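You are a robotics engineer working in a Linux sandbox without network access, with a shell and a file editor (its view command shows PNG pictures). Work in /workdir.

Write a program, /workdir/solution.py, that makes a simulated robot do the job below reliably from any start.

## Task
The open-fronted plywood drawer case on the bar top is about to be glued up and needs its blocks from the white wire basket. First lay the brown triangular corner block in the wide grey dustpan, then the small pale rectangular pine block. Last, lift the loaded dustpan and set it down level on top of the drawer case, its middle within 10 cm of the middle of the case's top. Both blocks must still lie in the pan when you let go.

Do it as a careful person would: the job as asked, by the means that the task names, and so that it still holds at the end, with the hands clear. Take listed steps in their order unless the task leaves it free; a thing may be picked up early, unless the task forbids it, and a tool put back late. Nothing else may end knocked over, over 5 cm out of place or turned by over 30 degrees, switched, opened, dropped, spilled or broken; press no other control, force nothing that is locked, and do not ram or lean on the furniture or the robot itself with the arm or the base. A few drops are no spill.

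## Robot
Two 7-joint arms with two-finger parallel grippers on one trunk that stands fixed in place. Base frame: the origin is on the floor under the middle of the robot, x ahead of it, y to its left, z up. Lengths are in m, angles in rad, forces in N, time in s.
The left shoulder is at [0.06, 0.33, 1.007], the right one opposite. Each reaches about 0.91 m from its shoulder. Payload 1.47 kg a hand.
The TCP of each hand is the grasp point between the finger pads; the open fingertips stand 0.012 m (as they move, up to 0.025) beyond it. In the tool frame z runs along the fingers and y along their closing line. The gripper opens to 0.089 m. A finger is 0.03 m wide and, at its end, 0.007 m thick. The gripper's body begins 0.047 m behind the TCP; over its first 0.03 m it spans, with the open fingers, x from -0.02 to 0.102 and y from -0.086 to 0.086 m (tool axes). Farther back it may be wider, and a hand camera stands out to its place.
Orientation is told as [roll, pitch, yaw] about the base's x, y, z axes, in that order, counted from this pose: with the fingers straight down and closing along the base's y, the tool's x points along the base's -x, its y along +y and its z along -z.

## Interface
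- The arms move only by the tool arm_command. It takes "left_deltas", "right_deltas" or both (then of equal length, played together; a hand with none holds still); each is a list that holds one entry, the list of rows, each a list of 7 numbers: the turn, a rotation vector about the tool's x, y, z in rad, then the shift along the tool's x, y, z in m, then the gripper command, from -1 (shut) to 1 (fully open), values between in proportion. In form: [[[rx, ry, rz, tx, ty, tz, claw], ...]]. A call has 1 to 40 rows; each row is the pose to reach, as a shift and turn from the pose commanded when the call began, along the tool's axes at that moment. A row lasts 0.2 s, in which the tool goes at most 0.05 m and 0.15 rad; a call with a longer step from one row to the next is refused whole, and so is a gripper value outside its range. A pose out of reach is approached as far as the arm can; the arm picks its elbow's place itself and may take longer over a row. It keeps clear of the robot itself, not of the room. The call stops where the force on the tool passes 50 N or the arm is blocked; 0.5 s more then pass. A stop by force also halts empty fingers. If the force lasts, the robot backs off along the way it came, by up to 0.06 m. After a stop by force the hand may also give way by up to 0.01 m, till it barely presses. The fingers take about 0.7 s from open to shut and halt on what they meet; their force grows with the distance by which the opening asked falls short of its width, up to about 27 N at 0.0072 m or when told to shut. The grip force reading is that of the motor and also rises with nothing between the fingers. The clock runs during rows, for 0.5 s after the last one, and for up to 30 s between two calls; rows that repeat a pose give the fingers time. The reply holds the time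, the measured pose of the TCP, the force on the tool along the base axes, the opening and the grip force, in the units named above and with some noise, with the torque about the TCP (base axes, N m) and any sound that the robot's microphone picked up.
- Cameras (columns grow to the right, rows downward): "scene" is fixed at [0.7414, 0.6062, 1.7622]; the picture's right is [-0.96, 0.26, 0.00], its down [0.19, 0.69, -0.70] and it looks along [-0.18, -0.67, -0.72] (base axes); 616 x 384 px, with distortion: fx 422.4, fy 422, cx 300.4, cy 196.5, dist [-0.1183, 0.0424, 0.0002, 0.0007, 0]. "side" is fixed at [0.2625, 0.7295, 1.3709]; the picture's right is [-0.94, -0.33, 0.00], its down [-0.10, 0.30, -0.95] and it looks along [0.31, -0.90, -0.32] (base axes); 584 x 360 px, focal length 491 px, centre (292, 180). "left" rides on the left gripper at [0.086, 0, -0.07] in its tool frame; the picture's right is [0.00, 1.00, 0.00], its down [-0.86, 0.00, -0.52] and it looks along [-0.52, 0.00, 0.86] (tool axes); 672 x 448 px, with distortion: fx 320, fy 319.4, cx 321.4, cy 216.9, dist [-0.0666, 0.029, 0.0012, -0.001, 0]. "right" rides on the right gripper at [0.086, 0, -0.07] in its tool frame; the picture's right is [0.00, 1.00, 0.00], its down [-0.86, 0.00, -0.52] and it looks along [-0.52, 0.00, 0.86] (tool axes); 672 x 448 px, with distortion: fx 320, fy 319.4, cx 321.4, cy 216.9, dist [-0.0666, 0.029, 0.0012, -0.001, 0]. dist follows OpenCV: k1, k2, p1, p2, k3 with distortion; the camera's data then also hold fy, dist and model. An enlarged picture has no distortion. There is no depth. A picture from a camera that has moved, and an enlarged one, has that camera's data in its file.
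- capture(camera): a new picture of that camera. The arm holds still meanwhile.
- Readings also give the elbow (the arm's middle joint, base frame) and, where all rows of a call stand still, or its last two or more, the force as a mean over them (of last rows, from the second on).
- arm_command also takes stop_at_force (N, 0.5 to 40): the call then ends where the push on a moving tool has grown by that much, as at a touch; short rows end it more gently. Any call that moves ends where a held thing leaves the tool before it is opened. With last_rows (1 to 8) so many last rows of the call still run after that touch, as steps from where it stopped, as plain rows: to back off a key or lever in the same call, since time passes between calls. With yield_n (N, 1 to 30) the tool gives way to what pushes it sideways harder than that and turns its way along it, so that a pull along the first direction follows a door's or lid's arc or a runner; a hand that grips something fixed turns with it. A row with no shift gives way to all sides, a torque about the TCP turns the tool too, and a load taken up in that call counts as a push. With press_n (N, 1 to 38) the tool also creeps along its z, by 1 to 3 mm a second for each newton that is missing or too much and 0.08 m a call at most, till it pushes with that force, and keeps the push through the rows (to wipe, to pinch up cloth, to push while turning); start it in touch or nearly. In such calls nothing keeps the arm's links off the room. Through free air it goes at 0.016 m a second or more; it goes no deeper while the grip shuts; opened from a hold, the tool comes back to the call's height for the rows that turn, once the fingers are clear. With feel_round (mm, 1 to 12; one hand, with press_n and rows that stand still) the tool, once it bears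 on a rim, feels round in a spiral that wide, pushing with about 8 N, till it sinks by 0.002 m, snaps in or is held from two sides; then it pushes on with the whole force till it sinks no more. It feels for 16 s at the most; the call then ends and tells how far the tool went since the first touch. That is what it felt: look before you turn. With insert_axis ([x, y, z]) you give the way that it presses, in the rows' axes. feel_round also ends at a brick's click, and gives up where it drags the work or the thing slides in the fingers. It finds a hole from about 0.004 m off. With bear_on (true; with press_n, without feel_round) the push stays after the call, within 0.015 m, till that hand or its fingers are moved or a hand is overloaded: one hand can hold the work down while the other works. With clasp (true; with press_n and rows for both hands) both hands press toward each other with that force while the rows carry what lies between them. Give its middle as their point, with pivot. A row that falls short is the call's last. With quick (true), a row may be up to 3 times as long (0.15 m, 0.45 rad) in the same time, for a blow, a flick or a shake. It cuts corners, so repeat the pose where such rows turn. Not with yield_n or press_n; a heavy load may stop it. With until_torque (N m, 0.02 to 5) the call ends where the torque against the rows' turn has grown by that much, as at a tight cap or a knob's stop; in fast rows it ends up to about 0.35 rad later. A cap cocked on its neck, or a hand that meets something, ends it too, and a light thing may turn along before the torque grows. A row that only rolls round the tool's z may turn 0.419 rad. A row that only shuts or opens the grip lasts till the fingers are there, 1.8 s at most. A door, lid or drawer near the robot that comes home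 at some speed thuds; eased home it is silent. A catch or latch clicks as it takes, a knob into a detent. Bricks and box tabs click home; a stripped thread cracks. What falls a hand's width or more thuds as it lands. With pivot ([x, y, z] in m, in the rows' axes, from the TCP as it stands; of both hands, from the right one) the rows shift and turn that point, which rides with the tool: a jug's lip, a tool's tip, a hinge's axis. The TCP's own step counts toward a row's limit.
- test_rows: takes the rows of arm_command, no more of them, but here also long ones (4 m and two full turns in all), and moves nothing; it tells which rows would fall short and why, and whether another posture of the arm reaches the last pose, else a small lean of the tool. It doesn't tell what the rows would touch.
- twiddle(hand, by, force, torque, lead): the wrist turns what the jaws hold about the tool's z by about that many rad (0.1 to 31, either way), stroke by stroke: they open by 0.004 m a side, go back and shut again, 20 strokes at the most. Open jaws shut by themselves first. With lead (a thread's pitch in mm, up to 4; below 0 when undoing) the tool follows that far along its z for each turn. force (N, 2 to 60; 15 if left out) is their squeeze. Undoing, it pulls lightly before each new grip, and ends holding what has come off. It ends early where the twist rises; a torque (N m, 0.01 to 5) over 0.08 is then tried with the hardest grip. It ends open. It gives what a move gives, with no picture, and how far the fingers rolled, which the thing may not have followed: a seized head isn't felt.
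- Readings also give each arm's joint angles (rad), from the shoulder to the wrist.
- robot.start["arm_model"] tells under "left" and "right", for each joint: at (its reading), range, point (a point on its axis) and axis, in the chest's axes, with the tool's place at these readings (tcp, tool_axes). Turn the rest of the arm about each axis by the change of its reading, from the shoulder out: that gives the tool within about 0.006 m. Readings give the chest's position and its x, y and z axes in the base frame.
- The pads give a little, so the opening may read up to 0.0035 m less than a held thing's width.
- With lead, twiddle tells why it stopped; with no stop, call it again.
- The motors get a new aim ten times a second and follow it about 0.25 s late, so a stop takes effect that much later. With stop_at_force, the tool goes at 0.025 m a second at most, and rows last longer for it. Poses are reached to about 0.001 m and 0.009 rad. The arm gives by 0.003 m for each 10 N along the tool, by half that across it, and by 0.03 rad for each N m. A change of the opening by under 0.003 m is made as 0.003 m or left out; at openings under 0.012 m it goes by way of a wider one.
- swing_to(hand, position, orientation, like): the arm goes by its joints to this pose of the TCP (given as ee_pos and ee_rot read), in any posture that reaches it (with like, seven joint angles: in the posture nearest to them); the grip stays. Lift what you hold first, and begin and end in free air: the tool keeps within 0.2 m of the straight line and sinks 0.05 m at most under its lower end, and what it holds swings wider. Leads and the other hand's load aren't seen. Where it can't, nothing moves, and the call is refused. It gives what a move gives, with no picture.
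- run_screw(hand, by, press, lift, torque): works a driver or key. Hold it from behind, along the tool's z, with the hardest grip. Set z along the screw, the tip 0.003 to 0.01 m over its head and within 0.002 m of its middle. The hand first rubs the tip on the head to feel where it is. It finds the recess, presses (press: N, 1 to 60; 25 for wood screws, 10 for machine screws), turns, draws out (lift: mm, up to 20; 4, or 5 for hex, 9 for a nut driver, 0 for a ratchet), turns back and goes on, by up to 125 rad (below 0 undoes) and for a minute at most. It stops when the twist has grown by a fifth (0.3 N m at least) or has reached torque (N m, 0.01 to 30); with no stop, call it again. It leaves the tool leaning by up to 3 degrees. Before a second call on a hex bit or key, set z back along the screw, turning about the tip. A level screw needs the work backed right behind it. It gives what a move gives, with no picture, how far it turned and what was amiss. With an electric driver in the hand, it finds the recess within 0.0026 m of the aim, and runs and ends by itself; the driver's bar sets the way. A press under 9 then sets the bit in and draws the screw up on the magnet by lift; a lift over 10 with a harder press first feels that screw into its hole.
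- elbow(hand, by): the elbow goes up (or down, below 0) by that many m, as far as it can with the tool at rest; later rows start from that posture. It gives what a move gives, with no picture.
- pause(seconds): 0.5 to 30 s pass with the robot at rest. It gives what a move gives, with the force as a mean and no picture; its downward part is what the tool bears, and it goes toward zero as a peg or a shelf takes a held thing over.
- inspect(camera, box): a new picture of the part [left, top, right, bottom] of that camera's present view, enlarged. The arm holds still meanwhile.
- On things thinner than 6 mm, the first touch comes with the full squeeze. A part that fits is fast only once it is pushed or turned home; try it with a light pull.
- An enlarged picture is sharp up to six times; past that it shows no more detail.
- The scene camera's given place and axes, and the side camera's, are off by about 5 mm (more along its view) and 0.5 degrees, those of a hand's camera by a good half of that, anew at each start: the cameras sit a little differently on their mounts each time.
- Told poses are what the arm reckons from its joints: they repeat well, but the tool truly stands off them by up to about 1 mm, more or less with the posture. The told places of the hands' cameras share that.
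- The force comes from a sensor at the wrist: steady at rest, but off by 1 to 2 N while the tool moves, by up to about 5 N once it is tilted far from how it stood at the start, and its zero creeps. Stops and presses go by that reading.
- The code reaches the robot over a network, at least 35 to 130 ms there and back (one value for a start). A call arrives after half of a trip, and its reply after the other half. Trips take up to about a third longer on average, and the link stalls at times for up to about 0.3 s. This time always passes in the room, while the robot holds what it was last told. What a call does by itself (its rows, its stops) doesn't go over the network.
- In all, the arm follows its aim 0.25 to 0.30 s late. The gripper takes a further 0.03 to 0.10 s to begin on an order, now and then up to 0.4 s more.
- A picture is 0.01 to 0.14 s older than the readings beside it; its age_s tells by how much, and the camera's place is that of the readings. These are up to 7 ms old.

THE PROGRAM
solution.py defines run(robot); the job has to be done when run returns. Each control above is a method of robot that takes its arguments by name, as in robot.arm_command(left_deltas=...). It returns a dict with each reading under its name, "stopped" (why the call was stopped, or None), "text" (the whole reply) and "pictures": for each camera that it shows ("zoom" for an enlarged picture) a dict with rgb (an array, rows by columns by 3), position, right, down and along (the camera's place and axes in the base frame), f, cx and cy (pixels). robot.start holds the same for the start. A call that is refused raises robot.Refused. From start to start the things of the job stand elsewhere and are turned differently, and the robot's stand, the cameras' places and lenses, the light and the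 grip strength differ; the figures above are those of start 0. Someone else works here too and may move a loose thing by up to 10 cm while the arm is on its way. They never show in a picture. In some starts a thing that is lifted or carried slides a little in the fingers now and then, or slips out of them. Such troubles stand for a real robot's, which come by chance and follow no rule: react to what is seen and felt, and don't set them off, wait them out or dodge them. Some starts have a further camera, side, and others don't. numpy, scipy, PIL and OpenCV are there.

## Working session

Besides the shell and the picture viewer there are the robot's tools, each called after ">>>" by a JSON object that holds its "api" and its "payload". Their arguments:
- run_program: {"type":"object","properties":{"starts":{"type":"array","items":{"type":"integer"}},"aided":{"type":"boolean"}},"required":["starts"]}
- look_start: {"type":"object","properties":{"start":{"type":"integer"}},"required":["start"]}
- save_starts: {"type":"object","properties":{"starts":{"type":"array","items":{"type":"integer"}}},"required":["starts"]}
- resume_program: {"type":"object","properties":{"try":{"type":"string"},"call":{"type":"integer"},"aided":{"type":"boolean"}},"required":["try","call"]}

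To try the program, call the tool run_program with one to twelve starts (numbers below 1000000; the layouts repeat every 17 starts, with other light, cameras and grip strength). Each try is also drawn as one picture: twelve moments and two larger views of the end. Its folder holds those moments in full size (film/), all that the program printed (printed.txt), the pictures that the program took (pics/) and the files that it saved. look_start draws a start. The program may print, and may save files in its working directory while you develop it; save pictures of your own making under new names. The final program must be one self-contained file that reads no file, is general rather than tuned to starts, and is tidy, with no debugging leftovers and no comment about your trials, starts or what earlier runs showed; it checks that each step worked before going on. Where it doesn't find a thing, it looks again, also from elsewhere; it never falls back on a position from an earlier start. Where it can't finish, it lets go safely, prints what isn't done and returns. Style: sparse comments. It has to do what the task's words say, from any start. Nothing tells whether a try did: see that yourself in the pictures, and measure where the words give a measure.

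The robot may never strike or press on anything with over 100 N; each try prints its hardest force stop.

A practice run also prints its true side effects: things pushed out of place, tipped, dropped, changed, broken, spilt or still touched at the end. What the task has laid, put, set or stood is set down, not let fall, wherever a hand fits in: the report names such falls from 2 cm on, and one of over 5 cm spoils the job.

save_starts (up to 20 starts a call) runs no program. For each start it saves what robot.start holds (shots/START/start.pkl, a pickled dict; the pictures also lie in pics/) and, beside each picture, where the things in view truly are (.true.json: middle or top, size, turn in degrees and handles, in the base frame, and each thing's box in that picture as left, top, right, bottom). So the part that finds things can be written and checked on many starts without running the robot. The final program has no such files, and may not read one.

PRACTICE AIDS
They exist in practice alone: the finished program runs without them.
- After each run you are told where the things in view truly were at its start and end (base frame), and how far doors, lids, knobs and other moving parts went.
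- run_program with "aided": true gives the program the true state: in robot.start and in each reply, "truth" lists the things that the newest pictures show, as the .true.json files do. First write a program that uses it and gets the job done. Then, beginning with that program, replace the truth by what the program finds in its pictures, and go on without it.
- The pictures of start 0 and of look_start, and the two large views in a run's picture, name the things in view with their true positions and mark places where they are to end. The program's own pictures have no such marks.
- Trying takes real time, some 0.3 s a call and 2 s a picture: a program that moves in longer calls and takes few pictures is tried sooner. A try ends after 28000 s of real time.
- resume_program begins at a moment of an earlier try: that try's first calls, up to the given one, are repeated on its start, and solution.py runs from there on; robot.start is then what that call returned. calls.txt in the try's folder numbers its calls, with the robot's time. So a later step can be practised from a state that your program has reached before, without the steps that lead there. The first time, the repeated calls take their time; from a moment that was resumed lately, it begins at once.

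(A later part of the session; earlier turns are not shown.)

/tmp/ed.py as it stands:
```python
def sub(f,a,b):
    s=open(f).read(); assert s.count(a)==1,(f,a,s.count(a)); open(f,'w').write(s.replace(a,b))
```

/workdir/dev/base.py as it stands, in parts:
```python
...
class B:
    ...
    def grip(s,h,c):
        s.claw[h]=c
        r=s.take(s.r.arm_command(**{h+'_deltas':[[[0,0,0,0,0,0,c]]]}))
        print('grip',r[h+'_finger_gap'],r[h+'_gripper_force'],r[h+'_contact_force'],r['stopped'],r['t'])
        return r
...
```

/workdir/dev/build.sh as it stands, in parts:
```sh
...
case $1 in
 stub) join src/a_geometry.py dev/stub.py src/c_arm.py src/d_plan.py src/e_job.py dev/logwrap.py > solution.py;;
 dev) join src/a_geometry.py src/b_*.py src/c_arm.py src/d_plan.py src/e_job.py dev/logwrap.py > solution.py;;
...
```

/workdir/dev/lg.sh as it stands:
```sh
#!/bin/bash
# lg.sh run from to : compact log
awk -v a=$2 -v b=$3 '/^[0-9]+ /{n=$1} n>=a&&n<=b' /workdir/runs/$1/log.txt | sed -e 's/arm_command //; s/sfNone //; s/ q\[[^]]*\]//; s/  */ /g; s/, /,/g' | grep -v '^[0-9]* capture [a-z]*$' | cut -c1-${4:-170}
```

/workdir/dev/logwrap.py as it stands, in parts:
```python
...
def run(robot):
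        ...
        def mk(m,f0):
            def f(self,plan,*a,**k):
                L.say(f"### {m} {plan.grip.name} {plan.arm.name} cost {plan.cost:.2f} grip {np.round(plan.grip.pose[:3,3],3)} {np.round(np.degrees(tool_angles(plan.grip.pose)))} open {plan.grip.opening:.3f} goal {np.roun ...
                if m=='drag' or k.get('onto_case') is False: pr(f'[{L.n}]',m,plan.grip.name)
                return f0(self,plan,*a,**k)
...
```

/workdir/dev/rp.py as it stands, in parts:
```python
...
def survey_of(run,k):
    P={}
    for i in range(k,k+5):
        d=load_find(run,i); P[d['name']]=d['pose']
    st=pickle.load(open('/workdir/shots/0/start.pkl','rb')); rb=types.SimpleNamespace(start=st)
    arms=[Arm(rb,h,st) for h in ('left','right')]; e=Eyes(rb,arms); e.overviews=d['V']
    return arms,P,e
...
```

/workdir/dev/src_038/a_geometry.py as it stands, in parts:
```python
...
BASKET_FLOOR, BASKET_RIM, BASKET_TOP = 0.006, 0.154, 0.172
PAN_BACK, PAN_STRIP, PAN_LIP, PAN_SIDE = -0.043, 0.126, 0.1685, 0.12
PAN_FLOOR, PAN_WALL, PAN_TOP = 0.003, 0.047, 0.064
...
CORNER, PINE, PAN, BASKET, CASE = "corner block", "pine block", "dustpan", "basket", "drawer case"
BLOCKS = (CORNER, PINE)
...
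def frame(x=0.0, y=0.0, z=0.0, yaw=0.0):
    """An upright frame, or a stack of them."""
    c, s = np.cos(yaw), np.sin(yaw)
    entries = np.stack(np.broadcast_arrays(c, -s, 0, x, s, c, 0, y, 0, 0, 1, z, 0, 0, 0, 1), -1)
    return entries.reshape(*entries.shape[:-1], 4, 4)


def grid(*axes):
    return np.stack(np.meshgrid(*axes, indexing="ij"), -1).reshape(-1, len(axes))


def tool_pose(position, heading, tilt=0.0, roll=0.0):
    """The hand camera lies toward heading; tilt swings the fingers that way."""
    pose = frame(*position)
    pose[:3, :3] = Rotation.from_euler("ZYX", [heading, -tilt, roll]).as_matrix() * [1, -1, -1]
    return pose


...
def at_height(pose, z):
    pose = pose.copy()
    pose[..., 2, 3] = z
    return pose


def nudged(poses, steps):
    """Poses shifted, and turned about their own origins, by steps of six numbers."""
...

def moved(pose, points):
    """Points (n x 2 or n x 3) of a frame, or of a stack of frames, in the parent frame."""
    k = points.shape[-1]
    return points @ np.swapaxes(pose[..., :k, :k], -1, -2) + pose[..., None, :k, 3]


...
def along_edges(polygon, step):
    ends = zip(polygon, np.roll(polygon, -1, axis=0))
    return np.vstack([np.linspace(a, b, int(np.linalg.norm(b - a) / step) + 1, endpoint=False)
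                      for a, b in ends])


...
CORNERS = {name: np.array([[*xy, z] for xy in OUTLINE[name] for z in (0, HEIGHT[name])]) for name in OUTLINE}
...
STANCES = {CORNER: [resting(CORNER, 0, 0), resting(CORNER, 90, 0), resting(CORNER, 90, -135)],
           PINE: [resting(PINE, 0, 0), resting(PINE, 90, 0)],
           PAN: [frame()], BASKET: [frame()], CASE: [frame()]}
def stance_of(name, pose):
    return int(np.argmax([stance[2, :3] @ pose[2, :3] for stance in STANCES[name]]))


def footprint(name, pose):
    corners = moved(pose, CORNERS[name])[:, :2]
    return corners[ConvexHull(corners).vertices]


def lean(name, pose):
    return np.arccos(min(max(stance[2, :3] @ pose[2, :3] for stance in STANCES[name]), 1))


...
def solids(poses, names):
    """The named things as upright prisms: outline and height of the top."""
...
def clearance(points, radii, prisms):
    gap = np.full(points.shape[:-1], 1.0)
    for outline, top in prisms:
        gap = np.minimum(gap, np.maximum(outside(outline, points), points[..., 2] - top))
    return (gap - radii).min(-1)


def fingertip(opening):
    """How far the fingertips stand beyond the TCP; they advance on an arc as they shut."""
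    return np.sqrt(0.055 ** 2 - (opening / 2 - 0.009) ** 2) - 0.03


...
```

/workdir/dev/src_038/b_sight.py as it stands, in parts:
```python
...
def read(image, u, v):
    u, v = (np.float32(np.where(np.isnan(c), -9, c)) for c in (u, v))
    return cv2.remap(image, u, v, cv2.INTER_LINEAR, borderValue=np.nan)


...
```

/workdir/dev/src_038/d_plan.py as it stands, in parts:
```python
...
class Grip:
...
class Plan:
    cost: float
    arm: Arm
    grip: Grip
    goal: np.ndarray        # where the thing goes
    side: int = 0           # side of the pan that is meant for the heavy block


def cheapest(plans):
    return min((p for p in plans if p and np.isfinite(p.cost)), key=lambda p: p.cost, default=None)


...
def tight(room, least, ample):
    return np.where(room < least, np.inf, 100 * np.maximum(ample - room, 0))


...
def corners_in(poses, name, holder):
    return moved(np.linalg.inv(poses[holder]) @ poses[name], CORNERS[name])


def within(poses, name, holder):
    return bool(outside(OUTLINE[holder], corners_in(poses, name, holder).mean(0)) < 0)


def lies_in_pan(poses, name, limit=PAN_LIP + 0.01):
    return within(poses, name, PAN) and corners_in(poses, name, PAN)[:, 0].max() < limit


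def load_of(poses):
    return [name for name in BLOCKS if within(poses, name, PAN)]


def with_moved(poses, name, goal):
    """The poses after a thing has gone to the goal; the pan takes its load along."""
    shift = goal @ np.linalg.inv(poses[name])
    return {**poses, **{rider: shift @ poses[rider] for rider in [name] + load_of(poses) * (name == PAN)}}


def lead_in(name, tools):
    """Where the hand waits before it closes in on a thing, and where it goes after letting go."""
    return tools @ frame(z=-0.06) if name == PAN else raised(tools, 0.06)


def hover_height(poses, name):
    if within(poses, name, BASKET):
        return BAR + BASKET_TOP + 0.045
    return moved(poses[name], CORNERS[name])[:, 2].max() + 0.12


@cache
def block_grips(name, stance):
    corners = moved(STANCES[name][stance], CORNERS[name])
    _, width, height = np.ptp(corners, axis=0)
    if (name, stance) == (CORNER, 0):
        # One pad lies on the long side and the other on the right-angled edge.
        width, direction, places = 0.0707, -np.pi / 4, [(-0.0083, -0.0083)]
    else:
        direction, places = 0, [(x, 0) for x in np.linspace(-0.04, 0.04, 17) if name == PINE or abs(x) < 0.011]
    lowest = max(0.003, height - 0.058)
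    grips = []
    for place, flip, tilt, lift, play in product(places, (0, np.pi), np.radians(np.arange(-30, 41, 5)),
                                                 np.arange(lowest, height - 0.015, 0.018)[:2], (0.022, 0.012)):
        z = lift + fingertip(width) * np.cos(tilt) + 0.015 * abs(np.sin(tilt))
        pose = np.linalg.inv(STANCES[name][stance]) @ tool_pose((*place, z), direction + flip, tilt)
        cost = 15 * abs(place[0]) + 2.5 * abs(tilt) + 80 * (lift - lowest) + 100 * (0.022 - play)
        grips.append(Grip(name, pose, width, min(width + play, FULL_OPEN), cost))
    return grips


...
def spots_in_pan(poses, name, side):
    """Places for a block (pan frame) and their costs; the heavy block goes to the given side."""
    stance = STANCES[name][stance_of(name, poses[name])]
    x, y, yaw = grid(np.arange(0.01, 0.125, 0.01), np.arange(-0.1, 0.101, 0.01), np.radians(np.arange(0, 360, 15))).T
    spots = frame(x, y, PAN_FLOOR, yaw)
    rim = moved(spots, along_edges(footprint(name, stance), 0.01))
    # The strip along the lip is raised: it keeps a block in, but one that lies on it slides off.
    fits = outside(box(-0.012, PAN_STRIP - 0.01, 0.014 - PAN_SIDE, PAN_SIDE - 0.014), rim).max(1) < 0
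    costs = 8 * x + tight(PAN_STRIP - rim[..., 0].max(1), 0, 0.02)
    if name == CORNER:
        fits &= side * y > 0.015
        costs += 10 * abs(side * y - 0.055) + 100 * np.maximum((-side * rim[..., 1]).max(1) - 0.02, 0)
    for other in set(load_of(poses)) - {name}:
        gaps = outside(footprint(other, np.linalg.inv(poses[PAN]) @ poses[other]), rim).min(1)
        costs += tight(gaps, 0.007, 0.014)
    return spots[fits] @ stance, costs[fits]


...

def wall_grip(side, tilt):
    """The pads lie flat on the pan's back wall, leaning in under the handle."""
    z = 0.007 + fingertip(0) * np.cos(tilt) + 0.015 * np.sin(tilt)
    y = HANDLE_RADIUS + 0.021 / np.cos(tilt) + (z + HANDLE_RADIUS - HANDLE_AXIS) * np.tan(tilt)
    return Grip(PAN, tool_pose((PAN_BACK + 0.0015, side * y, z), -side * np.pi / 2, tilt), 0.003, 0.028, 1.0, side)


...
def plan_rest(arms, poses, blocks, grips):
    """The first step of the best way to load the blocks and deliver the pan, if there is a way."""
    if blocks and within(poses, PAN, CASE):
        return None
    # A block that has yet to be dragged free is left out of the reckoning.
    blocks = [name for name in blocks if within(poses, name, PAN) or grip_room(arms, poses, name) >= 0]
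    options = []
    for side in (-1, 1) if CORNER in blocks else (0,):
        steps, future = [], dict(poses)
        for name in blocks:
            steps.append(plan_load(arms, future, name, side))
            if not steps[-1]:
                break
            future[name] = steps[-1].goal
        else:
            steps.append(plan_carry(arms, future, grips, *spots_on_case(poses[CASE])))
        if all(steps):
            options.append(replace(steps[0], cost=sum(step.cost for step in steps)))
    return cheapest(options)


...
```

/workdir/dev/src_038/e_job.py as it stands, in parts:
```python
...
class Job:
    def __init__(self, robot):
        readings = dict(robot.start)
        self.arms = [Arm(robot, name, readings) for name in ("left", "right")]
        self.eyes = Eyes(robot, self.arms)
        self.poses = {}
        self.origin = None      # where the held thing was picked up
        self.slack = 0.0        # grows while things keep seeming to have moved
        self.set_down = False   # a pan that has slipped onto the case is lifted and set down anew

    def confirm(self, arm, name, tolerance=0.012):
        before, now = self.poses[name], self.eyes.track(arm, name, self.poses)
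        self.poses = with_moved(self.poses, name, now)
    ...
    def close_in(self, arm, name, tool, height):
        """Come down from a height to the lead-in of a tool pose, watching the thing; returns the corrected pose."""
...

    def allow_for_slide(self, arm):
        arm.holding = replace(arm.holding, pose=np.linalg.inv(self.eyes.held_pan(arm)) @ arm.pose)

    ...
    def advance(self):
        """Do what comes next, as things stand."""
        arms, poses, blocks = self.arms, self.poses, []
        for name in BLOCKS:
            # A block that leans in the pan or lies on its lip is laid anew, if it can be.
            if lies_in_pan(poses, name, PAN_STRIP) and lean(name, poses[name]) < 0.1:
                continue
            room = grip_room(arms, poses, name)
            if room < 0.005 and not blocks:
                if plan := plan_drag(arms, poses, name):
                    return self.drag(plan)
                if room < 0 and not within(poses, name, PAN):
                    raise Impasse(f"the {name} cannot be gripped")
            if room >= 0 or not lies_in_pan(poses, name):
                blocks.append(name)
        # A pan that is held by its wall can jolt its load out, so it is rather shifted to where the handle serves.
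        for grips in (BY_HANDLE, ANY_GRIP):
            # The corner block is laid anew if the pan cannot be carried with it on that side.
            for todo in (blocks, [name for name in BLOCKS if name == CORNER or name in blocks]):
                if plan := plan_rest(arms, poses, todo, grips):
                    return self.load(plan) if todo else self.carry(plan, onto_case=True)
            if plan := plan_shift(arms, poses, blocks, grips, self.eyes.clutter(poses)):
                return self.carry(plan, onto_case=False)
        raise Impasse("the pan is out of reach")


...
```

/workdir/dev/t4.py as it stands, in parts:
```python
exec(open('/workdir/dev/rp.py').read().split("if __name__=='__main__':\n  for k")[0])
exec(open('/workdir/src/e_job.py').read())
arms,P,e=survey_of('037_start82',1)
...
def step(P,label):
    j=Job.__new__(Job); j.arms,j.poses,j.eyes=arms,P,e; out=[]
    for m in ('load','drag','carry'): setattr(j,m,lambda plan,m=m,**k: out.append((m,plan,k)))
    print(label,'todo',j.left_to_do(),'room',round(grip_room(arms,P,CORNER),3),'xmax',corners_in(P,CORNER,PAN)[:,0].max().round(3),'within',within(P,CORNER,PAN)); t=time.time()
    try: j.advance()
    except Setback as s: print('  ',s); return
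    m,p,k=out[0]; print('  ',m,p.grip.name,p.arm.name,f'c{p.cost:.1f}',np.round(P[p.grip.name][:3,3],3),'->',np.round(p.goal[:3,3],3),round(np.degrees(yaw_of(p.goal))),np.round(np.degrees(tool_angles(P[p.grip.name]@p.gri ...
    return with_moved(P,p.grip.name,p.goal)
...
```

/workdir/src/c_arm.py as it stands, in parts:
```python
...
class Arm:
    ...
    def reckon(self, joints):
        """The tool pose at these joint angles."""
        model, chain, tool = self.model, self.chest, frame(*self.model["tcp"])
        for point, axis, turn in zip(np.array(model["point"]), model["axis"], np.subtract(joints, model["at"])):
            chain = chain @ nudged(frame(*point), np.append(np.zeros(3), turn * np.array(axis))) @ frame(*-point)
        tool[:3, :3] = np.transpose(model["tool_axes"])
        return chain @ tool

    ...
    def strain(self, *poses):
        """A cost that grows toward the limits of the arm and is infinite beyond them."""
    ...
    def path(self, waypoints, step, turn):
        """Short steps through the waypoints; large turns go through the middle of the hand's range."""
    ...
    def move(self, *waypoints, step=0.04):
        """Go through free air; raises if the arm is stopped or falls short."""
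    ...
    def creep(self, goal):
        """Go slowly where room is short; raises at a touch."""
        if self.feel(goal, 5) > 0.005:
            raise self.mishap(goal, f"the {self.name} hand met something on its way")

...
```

```bash
cd /workdir; cp -r src dev/src_043; python - <<'E'
import sys; sys.path.insert(0,'dev')
from ed import sub
f='src/a_geometry.py'
sub(f,'''def moved(pose, points):''','''def turn_about(point, rotation):
    return nudged(frame(*point), np.append(np.zeros(3), rotation)) @ frame(*-point)


def moved(pose, points):''')
sub(f,'''    corners = moved(pose, CORNERS[name])[:, :2]
    return corners[ConvexHull''','''    corners = moved(pose, CORNERS[name]).reshape(-1, 3)[:, :2]
    return corners[ConvexHull''')
f='src/c_arm.py'
sub(f,'''            chain = chain @ nudged(frame(*point), np.append(np.zeros(3), turn * np.array(axis))) @ frame(*-point)
''','''            chain = chain @ turn_about(point, turn * np.array(axis))
''')
f='src/d_plan.py'
sub(f,'''@cache
def block_grips(name, stance):''','''def tipping(pose, side):
    """For the corner block on a narrow side: the way of a fingertip that tips it over, and how it then lies."""
    corners, ahead = moved(pose, CORNERS[CORNER]), side * pose[:3, 2]
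    edge, face = corners[np.argmax(corners @ ahead - corners[:, 2])], corners[int(side < 0)::2]
    start = 0.55 * face[face[:, 2].argmax()] + 0.45 * face.mean(0) - 0.019 * ahead
    turns = np.array([turn_about(edge, np.radians(a) * np.cross([0, 0, 1], ahead)) for a in (0, 22, 44, 66, 90)])
    return moved(turns[:-1], start[None])[:, 0], turns[-1] @ pose


def as_laid(poses, name, pose):
    """How a block that is put down in this pose comes to lie; the corner block is tipped flat if it is alone."""
    alone = name == CORNER and not within(poses, PINE, PAN)
    return tipping(pose, 1)[1] if alone and stance_of(name, pose) else pose


@cache
def block_grips(name, stance):''')
sub(f,'''    stance = STANCES[name][stance_of(name, poses[name])]
    x, y, yaw = grid(np.arange(0.01, 0.125, 0.01)''','''    stance = STANCES[name][stance_of(name, poses[name])]
    stance = frame(*-footprint(name, as_laid(poses, name, stance)).mean(0)) @ stance
    x, y, yaw = grid(np.arange(0.01, 0.125, 0.01)''')
sub(f,'''    rim = moved(spots, along_edges(footprint(name, stance), 0.01))
''','''    rim = moved(spots, along_edges(footprint(name, np.array([stance, as_laid(poses, name, stance)])), 0.01))
''')
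sub(f,'''            future[name] = steps[-1].goal
''','''            future[name] = as_laid(future, name, steps[-1].goal)
''')
sub(f,'''def wall_grip(side, tilt):''','''def plan_tip(arms, poses):
    """Push the corner block, which stands on a narrow side, over to where it has room to lie in the pan."""
    pose, others, plans = poses[CORNER], solids(poses, set(poses) - {CORNER}), []
    for arm, side, turn, tilt in product(arms, (-1, 1), (-np.pi / 2, np.pi / 2), np.radians(np.arange(-30, 41, 10))):
        way, flat = tipping(pose, side)
        rim = np.insert(along_edges(footprint(CORNER, flat), 0.005), 2, poses[PAN][2, 3], axis=1)
        if lean(CORNER, pose) < 0.1 and lies_in_pan({**poses, CORNER: flat}, CORNER, PAN_STRIP):
            heading = np.arctan2(pose[1, 2], pose[0, 2]) + turn
            tools = np.array([tool_pose(point, heading, tilt) for point in way]) @ frame(z=-fingertip(0))
            room = min(arm.room(tools, 0.0, others).min(), clearance(rim, 0, others))
            cost = (2 * abs(tilt) + tight(room, 0.003, 0.015)
                    + arm.strain(*tools, at_height(tools[0], hover_height(poses, CORNER))))
            plans.append(Plan(cost, arm, Grip(CORNER, np.linalg.inv(pose) @ tools[0], 0.0, 0.0), flat, side))
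    return cheapest(plans)


def wall_grip(side, tilt):''')
sub(f,'''    side: int = 0           # side of the pan that is meant for the heavy block''','''    side: int = 0           # side of the pan for the heavy block, or side to which it is tipped''')
f='src/e_job.py'
sub(f,'''lifted and set down anew

''','''lifted and set down anew
        self.tippings = 0

''')
sub(f,'''    def allow_for_slide(self, arm):''','''    def tip_over(self, plan):
        arm = plan.arm
        arm.opening = 0.0
        tool = self.close_in(arm, CORNER, self.poses[CORNER] @ plan.grip.pose, hover_height(self.poses, CORNER))
        way = tipping(self.poses[CORNER], plan.side)[0]
        for shift in way - way[0]:
            arm.creep(frame(*shift) @ tool)
        arm.move(lead_in(CORNER, arm.pose), step=0.01)

    def allow_for_slide(self, arm):''')
sub(f,'''        for name in BLOCKS:
            # A block that leans in the pan or lies on its lip is laid anew, if it can be.
            if lies_in_pan(poses, name, PAN_STRIP) and lean(name, poses[name]) < 0.1:
                continue
''','''        # A block that leans in the pan, lies on its lip or cannot be tipped flat is laid anew, if it can be.
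        settled = {name for name in BLOCKS if lies_in_pan(poses, name, PAN_STRIP) and lean(name, poses[name]) < 0.1}
        if CORNER in settled and stance_of(CORNER, poses[CORNER]) and self.tippings < 3:
            self.tippings += 1
            if plan := plan_tip(arms, poses):
                return self.tip_over(plan)
            if load_of(poses) == [CORNER]:
                settled.remove(CORNER)
        for name in BLOCKS:
            if name in settled:
                continue
''')
sub('src/d_plan.py',"if lean(CORNER, pose) < 0.1 and lies_in_pan({**poses","if lies_in_pan({**poses")
sub('dev/logwrap.py',"for m in ('load','drag','carry'):","for m in ('load','drag','carry','tip_over'):")
sub('dev/logwrap.py',"if m=='drag' or","if m in ('drag','tip_over') or")
E
dev/build.sh dev; cat dev/t4.py; awk 'length>120' src/*.py; dev/lg.sh 042_start82 53 95 | grep -E '###|find corner|~' | head -30
```

```text
1456 solution.py
exec(open('/workdir/dev/rp.py').read().split("if __name__=='__main__':\n  for k")[0])
exec(open('/workdir/src/e_job.py').read())
arms,P,e=survey_of('037_start82',1)
P[CORNER]=find(CORNER,e.overviews,{k:v for k,v in P.items() if k not in BLOCKS}).pose
def step(P,label):
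    j=Job.__new__(Job); j.arms,j.poses,j.eyes=arms,P,e; out=[]
    for m in ('load','drag','carry'): setattr(j,m,lambda plan,m=m,**k: out.append((m,plan,k)))
    print(label,'todo',j.left_to_do(),'room',round(grip_room(arms,P,CORNER),3),'xmax',corners_in(P,CORNER,PAN)[:,0].max().round(3),'within',within(P,CORNER,PAN)); t=time.time()
    try: j.advance()
    except Setback as s: print('  ',s); return
    m,p,k=out[0]; print('  ',m,p.grip.name,p.arm.name,f'c{p.cost:.1f}',np.round(P[p.grip.name][:3,3],3),'->',np.round(p.goal[:3,3],3),round(np.degrees(yaw_of(p.goal))),np.round(np.degrees(tool_angles(P[p.grip.name]@p.grip.pose))),k,f'{time.time()-t:.1f}s')
    return with_moved(P,p.grip.name,p.goal)
Q=P
for i in range(4):
    Q=step(Q,'bar')
    if not Q: break
Q=with_moved(P,PAN,frame(0.837,-0.23,1.035,np.radians(5)))
for i in range(3):
    Q=step(Q,'case')
    if not Q: break
 ~ corner block [0.628,-0.172,0.947] yaw -108.0 tilt 85 z [0.895,0.998]
### Setback: the corner block slipped out of the fingers.
 ~ corner block [0.624,-0.169,0.947] yaw -108.0 tilt 90 z [0.895,0.999]
 ? 18 find corner block v4 q0.58 s3.23 at [0.634,-0.155,0.928] yaw-103 st1 lean0 TRUE [0.624,-0.169,0.947] tilt 90 9.3s
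### load corner block right cost 4.21 grip [-0.017 0.02 0.019] [160. -0. 90.] open 0.060 goal [ 0.459 -0.163 0.948] 115 () {}
 ~ corner block [0.629,-0.17,0.946] yaw -103.0 tilt 90 z [0.895,0.997]
 ~ corner block [0.629,-0.17,0.966] yaw -103.0 tilt 90 z [0.915,1.017]
 ~ corner block [0.629,-0.17,1.095] yaw -103.0 tilt 90 z [1.044,1.146]
 ~ corner block [0.631,-0.17,1.165] yaw -103.0 tilt 93 z [1.114,1.216]
 ~ corner block [0.485,-0.156,1.174] yaw 127.0 tilt 90 z [1.123,1.224]
 ~ corner block [0.477,-0.156,1.174] yaw 115.0 tilt 90 z [1.123,1.224]
 ~ corner block [0.477,-0.156,1.104] yaw 115.0 tilt 90 z [1.054,1.155]
 ~ corner block [0.476,-0.155,0.949] yaw 115.0 tilt 90 z [0.898,0.999]
### Setback: the corner block slipped out of the fingers.
 ? 26 find corner block v4 q0.66 s2.86 at [0.486,-0.168,0.931] yaw115 st1 lean0 TRUE [0.476,-0.155,0.949] tilt 90 2.7s
### load pine block left cost 2.80 grip [-0.025 0. 0.027] [ 0. -0. 0.] open 0.057 goal [ 0.492 -0.067 0.898] -65 () {}
```

```bash
cd /workdir; sed -n 1,40p dev/rp.py; cat > dev/t5.py <<'E'
exec(open('/workdir/dev/rp.py').read().split("if __name__=='__main__':\n  for k")[0])
exec(open('/workdir/src/e_job.py').read())
import sys
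def step(arms,P,e,j):
    j.arms,j.poses,j.eyes=arms,P,e; out=[]
    for m in ('load','drag','carry','tip_over'): setattr(j,m,lambda plan,m=m,**k: out.append((m,plan,k)))
    t=time.time()
    try: j.advance()
    except Setback as s: print(' !!',s,end=''); return P
    m,p,k=out[0]; print(f' | {m[:5]} {p.grip.name[:4]} {p.arm.name[0]} c{p.cost:.1f} {time.time()-t:.0f}s',end='')
    g=p.goal
    if m=='tip_over' and g[2,2]<0:
        F=np.array([[0,1,0,0],[1,0,0,0],[0,0,-1,0.038],[0,0,0,1.]]); g=g@F
    if k.get('onto_case'): return None
    return with_moved(P,p.grip.name,g)
rng=np.random.default_rng(int(sys.argv[2]))
arms,P0,e=survey_of(sys.argv[1],1)
for trial in range(4):
    P=dict(P0); st=STANCES[CORNER][1+trial%2]
    if trial<2: P[CORNER]=P[BASKET]@frame(0,0.07*np.sign(corners_in(P,CORNER,BASKET)[:,1].mean()),BASKET_FLOOR,rng.uniform(0,6.3))@st
    else: P[CORNER]=P[PAN]@frame(rng.uniform(0.04,0.07),rng.uniform(-.05,.05),PAN_FLOOR,rng.uniform(0,6.3))@st
    j=Job.__new__(Job); j.tippings=0; print(sys.argv[1],trial,end='')
    for i in range(7):
        P=step(arms,P,e,j)
        if not P: break
    print(flush=True)
E
nproc; for r in 042_start82 042_start89 042_start103 042_start102; do (OMP_NUM_THREADS=1 timeout 500 python dev/t5.py $r 1 > /tmp/t5_$r.txt 2>&1 &) ; done; sleep 100; cat /tmp/t5_*.txt
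```

```text
"""replay planning from a logged survey: rp.py RUN k(first find of the survey)"""
import sys; sys.path.insert(0,'/workdir/dev')
import types
exec(open('/workdir/dev/w.py').read().split("if __name__")[0])
exec(''.join(open(f'/workdir/src/{n}.py').read() for n in ('c_arm','d_plan')))
def survey_of(run,k):
    P={}
    for i in range(k,k+5):
        d=load_find(run,i); P[d['name']]=d['pose']
    st=pickle.load(open('/workdir/shots/0/start.pkl','rb')); rb=types.SimpleNamespace(start=st)
    arms=[Arm(rb,h,st) for h in ('left','right')]; e=Eyes(rb,arms); e.overviews=d['V']
    return arms,P,e
if __name__=='__main__':
  for k in sys.argv[2:]:
    arms,P,e=survey_of(sys.argv[1],int(k)); nb=cl=e.clutter(P)
    pc0=plan_carry; pr0=plan_rest; log=[]
    def plan_carry(arms,poses,goals,c):
        r=pc0(arms,poses,goals,c)
        if len(goals)==1: log.append([np.round(goals[0][:2,3],2).tolist(),round(np.degrees(yaw_of(goals[0]))),bool(r)])
        return r
    r=plan_shift(arms,P,[CORNER,PINE],cl); print(k,r and r.goal[:2,3],len(log),log[:40])
    plan_carry=pc0
    for arm,grip in []:
        tool=P[PAN]@grip.pose; tools=np.array([tool,lead_in(PAN,tool)])
        print(arm.name,grip.side,np.round(np.degrees(tool_angles(grip.pose))),'room',arm.room(tools,grip.opening,solids(P,[BASKET,CASE])).round(3),'strain',np.round(arm.strain(*tools),2),[np.round(x,2) for x in arm.wrist(tools)[1]])
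    im=np.full((400,760,3),255,np.uint8); px=lambda p:np.int32(np.c_[380-p[:,1]*400,420-p[:,0]*400])
    for p in px(nb): cv2.circle(im,tuple(map(int,p)),2,(180,180,180),-1)
    for p in px(cl): cv2.circle(im,tuple(map(int,p)),2,(0,0,0),-1)
    for n in P: cv2.polylines(im,[px(footprint(n,P[n]))],True,(0,0,255))
    cv2.imwrite('/workdir/dev/m1.png',im)
2
042_start102 0 | carry dust r c10.0 6s | load corn r c9.4 1s | tip_o corn r c0.1 0s | load pine l c4.3 0s | carry dust r c1.3 0s
042_start102 1 | carry dust r c10.9 15s | load corn l c10.3 0s | tip_o corn r c0.0 0s | load pine l c5.0 0s | carry dust r c1.3 0s
042_start102 2 | carry dust r c8.0 2s | load corn r c7.4 0s | tip_o corn r c0.1 0s | load pine l c4.3 0s | carry dust r c1.3 0s
042_start102 3 | tip_o corn r c0.2 0s | carry dust r c5.8 4s | load pine l c5.2 0s | carry dust r c1.3 0s
042_start103 0 | carry dust r c9.2 9s | load corn r c8.0 1s | tip_o corn r c0.1 0s | load pine r c3.9 0s | carry dust r c1.1 0s
042_start103 1 | carry dust r c10.2 6s | load corn r c9.1 1s | tip_o corn r c0.1 0s | load pine r c4.2 0s | carry dust r c1.1 0s
042_start103 2 !! the pan is out of reach !! the pan is out of reach !! the pan is out of reach !! the pan is out of reach !! the pan is out of reach !! the pan is out of reach !! the pan is out of reach
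042_start103 3 | tip_o corn r c0.3 0s | carry dust r c6.1 4s | load pine r c5.9 0s | carry dust r c2.3 0s
042_start82 0 | carry dust r c8.3 5s | load corn l c7.8 1s | tip_o corn r c0.1 0s | load pine l c3.6 0s | carry dust r c0.8 0s
042_start82 1 | carry dust r c8.4 3s | load corn l c7.9 0s | tip_o corn r c0.1 0s | load pine l c3.7 0s | carry dust r c0.8 0s
042_start82 2 | carry dust r c6.7 4s | load corn r c6.2 1s | tip_o corn r c0.1 0s | load pine l c3.3 0s | carry dust r c0.8 0s
042_start82 3 | tip_o corn r c0.3 0s | carry dust r c5.1 5s | load pine l c4.2 0s | carry dust r c1.0 0s
042_start89 0 | load corn l c7.5 1s | tip_o corn r c0.1 0s | load pine l c3.2 0s | carry dust l c0.8 0s
042_start89 1 | load corn l c7.9 1s | tip_o corn l c0.2 0s | load pine l c3.7 0s | carry dust l c0.8 0s
042_start89 2 | load corn l c6.5 1s | tip_o corn l c0.2 0s | load pine l c3.5 0s | carry dust l c0.8 0s
042_start89 3 | tip_o corn l c0.1 0s | load corn l c4.6 2s | load pine l c3.0 0s | carry dust l c0.8 0s
```

>>> {"api": "resume_program", "payload": {"try": "042_start82", "call": 53}}

```text
start 82: the program ran to its end; ended at 376 s after 141 calls; force stops 0; side effects: spacer was dropped, not set down; pine block was let fall 5 cm into its place; picture: runs/043_start82/film.png
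truly, at the start (base frame, m): corner block middle [0.55, 0.19, 0.92], turned -90.0 degrees; dustpan middle [0.533, -0.248, 0.927], turned -65.0 degrees; pine block middle [0.55, 0.33, 0.91], turned 0.0 degrees; plywood drawer case middle [0.888, -0.223, 0.965], turned 95.0 degrees; freezer basket middle [0.55, 0.26, 0.98], turned 0.0 degrees; heavy program button middle [0.4, 0.042, 0.815], slid to -0.0 (shut 0.0, open 0.002); normal program button middle [0.4, 0.018, 0.815], slid to -0.0 (shut 0.0, open 0.002); eco program button middle [0.4, -0.005, 0.815], slid to -0.0 (shut 0.0, open 0.002); glass program button middle [0.4, -0.029, 0.815], slid to -0.0 (shut 0.0, open 0.002); rapid program button middle [0.4, -0.052, 0.815], slid to -0.0 (shut 0.0, open 0.002); rinse program button middle [0.4, -0.076, 0.815], slid to -0.0 (shut 0.0, open 0.002)
truly, at the end (base frame, m): corner block middle [0.877, -0.162, 1.059], turned -179.0 degrees; dustpan middle [0.836, -0.225, 1.068], turned 5.0 degrees; pine block middle [0.9, -0.274, 1.049], turned -29.0 degrees; plywood drawer case middle [0.888, -0.223, 0.965], turned 95.0 degrees; freezer basket middle [0.55, 0.26, 0.98], turned 0.0 degrees
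truly, parts that move: heavy program button slides from 0 (shut) to 2 (open) mm: -0 at the start, -0 to -0 on the way, -0 at the end; normal program button slides from 0 (shut) to 2 (open) mm: -0 at the start, -0 to -0 on the way, -0 at the end; eco program button slides from 0 (shut) to 2 (open) mm: -0 at the start, -0 to -0 on the way, -0 at the end; glass program button slides from 0 (shut) to 2 (open) mm: -0 at the start, -0 to -0 on the way, -0 at the end; rapid program button slides from 0 (shut) to 2 (open) mm: -0 at the start, -0 to -0 on the way, -0 at the end; rinse program button slides from 0 (shut) to 2 (open) mm: -0 at the start, -0 to -0 on the way, -0 at the end; cancel button slides from 0 (shut) to 2 (open) mm: -0 at the start, -0 to -0 on the way, -0 at the end; dishwasher start button slides from 0 (shut) to 2 (open) mm: -0 at the start, -0 to -0 on the way, -0 at the end
[39] tip_over corner block
[77] Setback: the pine block slipped out of the fingers.
[99] Setback: the dustpan slipped out of the fingers.
[141] Done: both blocks lie in the pan, which stands on the middle of the case.
```

```bash
cd /workdir; dev/lg.sh 043_start82 20 100 215 | sed 's/ e1\.[0-9]*//' | grep -vE 'find (drawer|basket)|swing_to| n4 t' 
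```

```text
20 right n2 t154.5 p[0.6272,-0.1536,1.1847] r[ 2. 16. -107.] gap0.0378 F[0.9,0.0,-1.0] T[-0.01,0.13,0.02] 
21 right n15 t158.1 p[0.5063,-0.1324,1.1963] r[ -0. 15. 176.] gap0.0378 F[0.6,0.2,-1.1] T[-0.03,0.08,-0.02] 
22 right n2 t159.3 p[0.5075,-0.132,1.1273] r[ -0. 15. 175.] gap0.0378 F[0.8,0.0,-0.9] T[-0.01,0.11,0.0] 
 ? 8 find_near dustpan v1 q0.54 s0.73 at [0.512,-0.111,0.918] yaw-5 st0 lean0 0.1s
24 right n21 sf5 t164.3 p[0.5073,-0.1335,1.0276] r[ 0. 15. 175.] gap0.0378 F[0.6,0.2,-0.8] T[-0.03,0.08,-0.01] 
 ? 9 find_near dustpan v1 q0.45 s0.80 at [0.511,-0.11,0.918] yaw-5 st0 lean0 0.2s
26 right n1 t165.6 p[0.5065,-0.1325,1.0275] r[ -0. 15. 175.] gap0.0378 F[0.8,0.3,-0.9] T[-0.04,0.1,-0.01] 
27 right n16 sf3 t169.0 p[0.5075,-0.1322,0.9718] r[ -0. 15. 175.] gap0.0378 F[0.6,0.3,0.4] T[-0.01,0.08,0.0] stopped in row 14 (right hand): the force on the tool changed by as much as was asked; the 
28 right n1 t170.0 p[0.5068,-0.1319,0.9716] r[ -0. 15. 175.] gap0.0605 F[0.9,0.1,0.2] T[-0.02,0.13,0.0] 
29 right n7 t172.1 p[0.5065,-0.1322,1.032] r[ 0. 15. 175.] gap0.0605 F[0.7,0.0,0.1] T[-0.01,0.1,-0.01] 
32 right n1 t176.2 p[0.4502,-0.2597,1.4099] r[ 0. 57. -180.] gap0.0889 F[0.4,0.6,0.2] T[-0.06,0.05,-0.11] 
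 ? 12 find dustpan v4 q0.46 s2.99 at [0.511,-0.11,0.918] yaw-5 st0 lean0 0.4s
 ? 13 find corner block v4 q0.67 s3.38 at [0.509,-0.131,0.931] yaw176 st1 lean0 0.2s
 ? 14 find pine block v4 q0.51 s2.60 at [0.549,0.328,0.91] yaw1 st0 lean0 6.7s
### tip_over corner block right cost 0.06 grip [-0.035 0.044 -0.019] [-180. -0. 90.] open 0.000 goal [ 0.498 -0.061 0.936] 176 () {}
42 right n2 t197.8 p[0.5248,-0.1701,1.1179] r[ -0. -0. 175.] gap0.0 F[0.4,-0.1,0.0] T[0.01,0.06,0.01] 
 ? 15 find_near corner block v1 q0.70 s0.72 at [0.51,-0.132,0.931] yaw175 st1 lean0 0.1s
44 right n14 sf5 t201.5 p[0.5246,-0.1711,1.0527] r[ -0. 0. 175.] gap0.0 F[0.9,-0.1,0.0] T[0.02,0.12,0.0] 
 ? 16 find_near corner block v1 q0.70 s0.68 at [0.509,-0.131,0.931] yaw174 st1 lean0 0.1s
46 right n1 t202.6 p[0.5247,-0.1713,1.0527] r[ -0. 0. 175.] gap0.0 F[0.9,0.0,0.1] T[0.0,0.13,0.0] 
47 right n13 sf5 t205.8 p[0.5256,-0.1713,0.9913] r[ -0. -0. 175.] gap0.0 F[0.5,-0.2,-0.1] T[0.03,0.07,0.01] 
48 right n7 sf5 t207.8 p[0.527,-0.1408,1.0089] r[ 0. 0. 175.] gap0.0 F[0.8,-0.4,0.0] T[0.04,0.12,0.0] 
49 right n7 sf5 t209.9 p[0.5299,-0.1072,1.0122] r[ -0. -0. 175.] gap0.0 F[0.9,-0.4,-0.1] T[0.05,0.12,0.0] 
50 right n7 sf5 t211.9 p[0.5329,-0.0735,1.0027] r[ -0. 0. 175.] gap0.0 F[0.8,-0.3,-0.1] T[0.04,0.11,0.0] 
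51 right n7 t213.9 p[0.5332,-0.0737,1.0626] r[ -0. 0. 175.] gap0.0 F[0.7,-0.3,0.0] T[0.03,0.09,0.0] 
52 right n3 t215.4 p[0.5338,-0.0732,1.1704] r[ -0. 0. 175.] gap0.0 F[0.8,-0.1,-0.2] T[0.01,0.12,0.01] 
54 right n1 t218.8 p[0.4501,-0.2601,1.4101] r[ -0. 57. -180.] gap0.0889 F[0.4,0.7,0.1] T[-0.08,0.03,-0.12] 
 ? 19 find dustpan v4 q0.48 s3.08 at [0.511,-0.11,0.918] yaw-5 st0 lean0 0.4s
 ? 20 find corner block v4 q0.65 s2.86 at [0.514,-0.066,0.917] yaw81 st0 lean0 3.1s
 ? 21 find pine block v4 q0.53 s2.63 at [0.55,0.328,0.91] yaw1 st0 lean0 8.4s
### load pine block left cost 3.07 grip [0. 0. 0.03] [ 0. 15. 0.] open 0.057 goal [ 0.494 -0.169 0.898] -35 () {}
64 left n2 t243.6 p[0.5502,0.3284,1.1105] r[ -0. 15. -180.] gap0.0569 F[-0.2,-0.6,0.4] T[0.09,-0.02,0.03] 
 ? 22 find_near pine block v1 q0.65 s0.99 at [0.55,0.33,0.91] yaw1 st0 lean0 0.1s
66 left n24 sf5 t249.2 p[0.5509,0.3298,0.9916] r[ -0. 15. -180.] gap0.0569 F[0.0,-0.7,0.4] T[0.09,0.02,0.04] 
 ? 23 find_near pine block v1 q0.62 s0.96 at [0.55,0.33,0.91] yaw-0 st0 lean0 0.1s
68 left n1 t250.5 p[0.5494,0.3299,0.9918] r[ 0. 15. 180.] gap0.0569 F[-0.2,-1.2,0.2] T[0.15,-0.01,0.06] 
69 left n13 sf5 t253.7 p[0.5502,0.3297,0.9312] r[ 0. 15. 180.] gap0.0569 F[-0.1,-0.9,0.3] T[0.12,-0.01,0.05] 
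70 left n1 t255.5 p[0.5502,0.3297,0.931] r[ 0. 15. 180.] gap0.0347 F[-0.1,-0.7,0.2] T[0.1,-0.01,0.03] 
71 left n3 t256.8 p[0.5501,0.3298,0.9509] r[ 0. 15. 180.] gap0.0347 F[0.1,-0.5,-0.3] T[0.07,0.01,0.03] 
72 left n7 t258.8 p[0.5493,0.3304,1.1117] r[ 0. 15. 180.] gap0.0347 F[0.0,-0.6,0.1] T[0.08,0.01,0.03] 
73 left n2 t260.0 p[0.549,0.3302,1.1822] r[ 0. 15. 180.] gap0.0347 F[-0.2,-0.6,0.2] T[0.09,-0.01,0.03] 
74 left n15 t263.8 p[0.494,-0.1693,1.17] r[ 3. 23. 146.] gap0.0347 F[0.0,-0.8,-0.2] T[0.11,0.01,0.04] 
75 left n3 t265.2 p[0.4935,-0.1681,1.0893] r[ -0. 15. 145.] gap0.0347 F[0.2,-0.5,0.3] T[0.08,0.03,0.02] 
 ? 24 find_near dustpan v1 q0.69 s0.62 at [0.51,-0.111,0.918] yaw-5 st0 lean0 0.2s
77 left n21 sf5 t270.1 p[0.4936,-0.168,0.9887] r[ 0. 15. 145.] gap0.0 F[0.1,-0.5,0.3] T[0.08,0.03,0.02] stopped in row 21 (left hand): the held thing left the tool; the commanded pose is now the 
### Setback: the pine block slipped out of the fingers.
78 left n5 t271.9 p[0.4934,-0.1682,1.1703] r[ 2. 23. 146.] gap0.0 F[0.0,-0.4,0.5] T[0.06,0.02,0.03] 
80 left n1 t275.4 p[0.4504,0.45,1.41] r[ -0. 57. 180.] gap0.0889 F[-0.7,-3.0,1.2] T[0.24,0.09,0.39] 
 ? 27 find dustpan v4 q0.47 s2.68 at [0.511,-0.11,0.918] yaw-4 st0 lean0 0.4s
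 ? 28 find corner block v4 q0.48 s3.90 at [0.513,-0.064,0.917] yaw81 st0 lean0 10.1s
 ? 29 find pine block v4 q0.59 s2.03 at [0.5,-0.164,0.908] yaw-36 st0 lean0 2.2s
### carry dustpan right cost 0.76 grip [-0.068 0. 0.04 ] [ 0. 45. 0.] open 0.040 goal [ 0.831 -0.229 1.035] 5 () {'onto_case': True}
90 right n2 t299.0 p[0.3383,-0.0967,1.0951] r[ -1. 45. 175.] gap0.0402 F[0.6,0.6,0.1] T[-0.08,0.08,-0.07] 
 ? 30 find_near dustpan v1 q0.48 s0.86 at [0.512,-0.11,0.918] yaw-4 st0 lean0 0.2s
92 right n24 sf5 t304.7 p[0.34,-0.0974,0.9777] r[ 0. 45. 176.] gap0.0402 F[0.5,0.6,0.5] T[-0.07,0.1,-0.08] 
 ? 31 find_near dustpan v1 q0.24 s0.38 at [0.511,-0.11,0.918] yaw-4 st0 lean0 0.2s
 ? 32 find_near dustpan v2 q0.45 s1.18 at [0.51,-0.111,0.918] yaw-5 st0 lean0 0.2s
95 right n1 t306.2 p[0.3386,-0.0968,0.9769] r[ 0. 45. 176.] gap0.0402 F[0.4,0.6,0.4] T[-0.07,0.07,-0.08] 
96 right n12 sf5 t309.2 p[0.3813,-0.1004,0.9362] r[ 0. 45. 176.] gap0.0402 F[-0.6,1.1,0.6] T[-0.1,0.07,-0.1] 
97 right n1 t310.7 p[0.3811,-0.1004,0.9357] r[ 0. 45. 176.] gap0.0218 F[1.3,0.5,1.3] T[-0.16,0.02,-0.1] 
98 right n6 t312.6 p[0.381,-0.1005,0.9599] r[ 0. 45. 176.] gap0.0218 F[0.7,1.1,-3.6] T[-0.1,0.53,-0.12] 
99 right n10 t313.9 p[0.3811,-0.1004,1.0277] r[ -0. 45. 176.] gap0.0 F[0.7,0.7,0.4] T[-0.09,0.1,-0.11] stopped in row 4 (right hand): the held thing left the tool; the commanded pose is now the 
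### Setback: the dustpan slipped out of the fingers.
```

View /workdir/runs/043_start82/film.png

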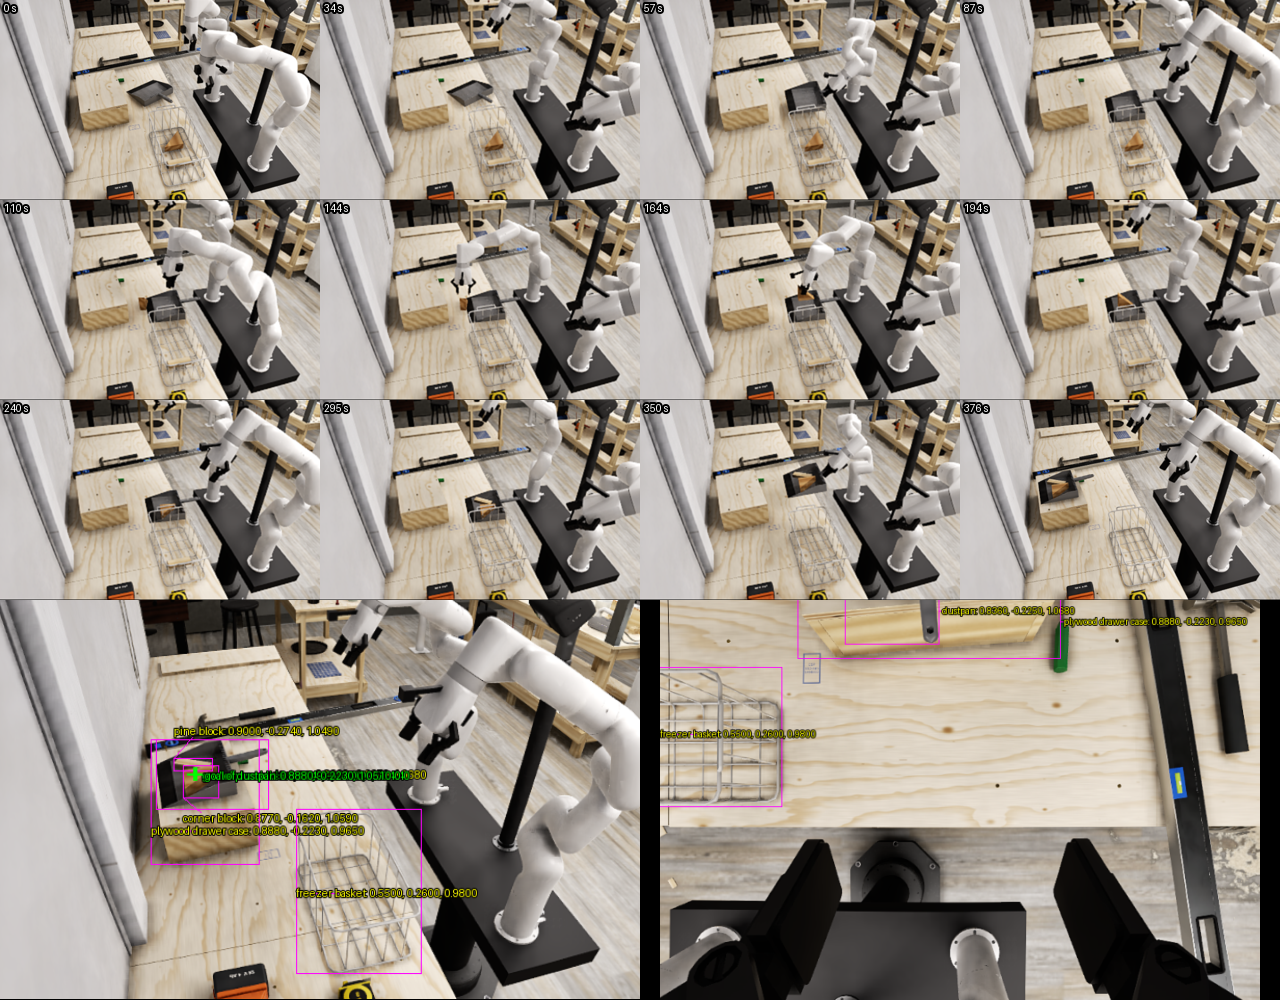

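```bash
cd /workdir; dev/lg.sh 042_start99 75 135 150 | grep -E '###|~ (corner|pine)' | head -20; sed -n '1,2p;53,55p;128,132p' runs/043_start82/calls.txt; for f in runs/0[2-4]*/printed.txt; do grep -H "pine block slipped" $f; done; dev/lg.sh 042_start82 66 80 150 | grep -v '~'
```

```text
 ~ corner block [0.506,-0.081,0.918] yaw 95.0 tilt 0 z [0.898,0.937]
### Setback: the corner block slipped out of the fingers.
### load pine block left cost 5.58 grip [-0.005 0. 0.03 ] [ 0. 10. 0.] open 0.047 goal [ 0.49 -0.184 0.898] -20 () {}
 ~ pine block [0.55,0.329,0.93] yaw 0.0 tilt 0 z [0.921,0.94]
 ~ pine block [0.549,0.329,1.091] yaw 0.0 tilt 0 z [1.081,1.1]
 ~ pine block [0.549,0.329,1.161] yaw 0.0 tilt 0 z [1.151,1.17]
 ~ pine block [0.492,-0.188,1.144] yaw -19.0 tilt 15 z [1.12,1.168]
 ~ pine block [0.488,-0.186,1.061] yaw -20.0 tilt 6 z [1.045,1.077]
 ~ pine block [0.488,-0.183,0.958] yaw -20.0 tilt 0 z [0.948,0.967]
 ~ pine block [0.488,-0.183,0.96] yaw -20.0 tilt 0 z [0.95,0.97]
 ~ pine block [0.489,-0.184,0.908] yaw -20.0 tilt 0 z [0.898,0.918]
### carry dustpan right cost 0.76 grip [-0.068 0. 0.04 ] [ 0. 45. 0.] open 0.040 goal [ 0.828 -0.227 1.035] 5 () {'onto_case': True}
 ~ corner block [0.511,-0.081,0.918] yaw 95.0 tilt 0 z [0.898,0.937]
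 ~ pine block [0.494,-0.184,0.908] yaw -20.0 tilt 0 z [0.898,0.918]
 ~ corner block [0.509,-0.083,0.918] yaw 95.0 tilt 1 z [0.898,0.937]
 ~ pine block [0.492,-0.185,0.908] yaw -20.0 tilt 1 z [0.898,0.918]
 ~ corner block [0.499,-0.081,0.918] yaw 95.0 tilt 0 z [0.898,0.937]
 ~ pine block [0.48,-0.184,0.908] yaw -20.0 tilt 0 z [0.898,0.918]
### Setback: the dustpan slipped out of the fingers.
1 1.7 s swing_to
2 3.5 s swing_to
53 109.7 s arm_command
54 111.6 s swing_to
55 114.5 s swing_to
128 265.2 s arm_command
129 265.2 s capture
130 270.1 s arm_command
131 271.9 s arm_command
132 273.9 s swing_to
runs/043_start82/printed.txt:[77] Setback: the pine block slipped out of the fingers.
66 right n2 t136.8 p[0.6343,-0.1557,1.1147] r[ 0. 20. -103.] e1.27 gap0.0601 F[0.6,0.2,0.1] T[-0.03,0.09,0.02] 
 ? 20 find_near corner block v1 q0.58 s0.66 at [0.632,-0.155,0.928] yaw-108 st1 lean0 TRUE [0.624,-0.169,0.947] tilt 90 0.1s
68 right n18 sf5 t141.2 p[0.6339,-0.1551,1.0249] r[ 0. 20. -103.] e1.27 gap0.0601 F[0.7,0.2,0.3] T[-0.04,0.1,0.03] 
 ? 21 find_near corner block v1 q0.70 s0.62 at [0.63,-0.154,0.928] yaw-108 st1 lean0 TRUE [0.624,-0.169,0.947] tilt 90 0.1s
70 right n1 t142.2 p[0.6344,-0.1542,1.0253] r[ 0. 20. -103.] e1.27 gap0.0601 F[0.8,0.2,0.4] T[-0.05,0.12,0.04] 
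71 right n13 sf5 t145.5 p[0.6329,-0.1553,0.9647] r[ -0. 20. -103.] e1.27 gap0.0601 F[0.7,0.1,0.3] T[-0.04,0.1,0.03] 
72 right n1 t147.7 p[0.6331,-0.1554,0.965] r[ -0. 20. -103.] e1.27 gap0.0378 F[0.8,0.2,0.1] T[-0.04,0.1,0.04] 
73 right n3 t148.9 p[0.6326,-0.1553,0.985] r[ -0. 20. -103.] e1.27 gap0.0378 F[0.7,0.1,-0.9] T[-0.03,0.1,0.03] 
74 right n6 t150.7 p[0.6332,-0.1553,1.1138] r[ -1. 20. -103.] e1.27 gap0.0378 F[0.9,0.2,-1.2] T[-0.02,0.11,0.04] 
75 right n2 t151.8 p[0.6335,-0.156,1.1841] r[ 2. 21. -102.] e1.26 gap0.0378 F[0.7,0.3,-1.1] T[-0.04,0.09,0.03] 
76 right n23 t157.0 p[0.495,-0.1687,1.1977] r[ 0. 20. 127.] e1.30 gap0.0378 F[0.7,0.0,-1.0] T[-0.01,0.08,-0.03] 
77 right n2 t158.1 p[0.484,-0.1702,1.1975] r[ 0. 20. 115.] e1.30 gap0.0378 F[0.2,-0.2,-1.0] T[0.02,0.04,-0.02] 
78 right n2 t159.1 p[0.4839,-0.1705,1.1282] r[ -0. 20. 115.] e1.30 gap0.0378 F[0.4,0.0,-0.7] T[0.01,0.06,-0.02] 
 ? 22 find_near dustpan v1 q0.68 s0.62 at [0.51,-0.113,0.918] yaw-5 st0 lean0 err +1,-0,+0 +0.4deg 0.1s
80 right n21 sf5 t163.8 p[0.484,-0.169,1.0327] r[ -0. 20. 115.] e1.30 gap0.0 F[0.6,0.2,0.0] T[-0.02,0.07,-0.03] stopped in row 20 (right hand): the he
### Setback: the corner block slipped out of the fingers.
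```

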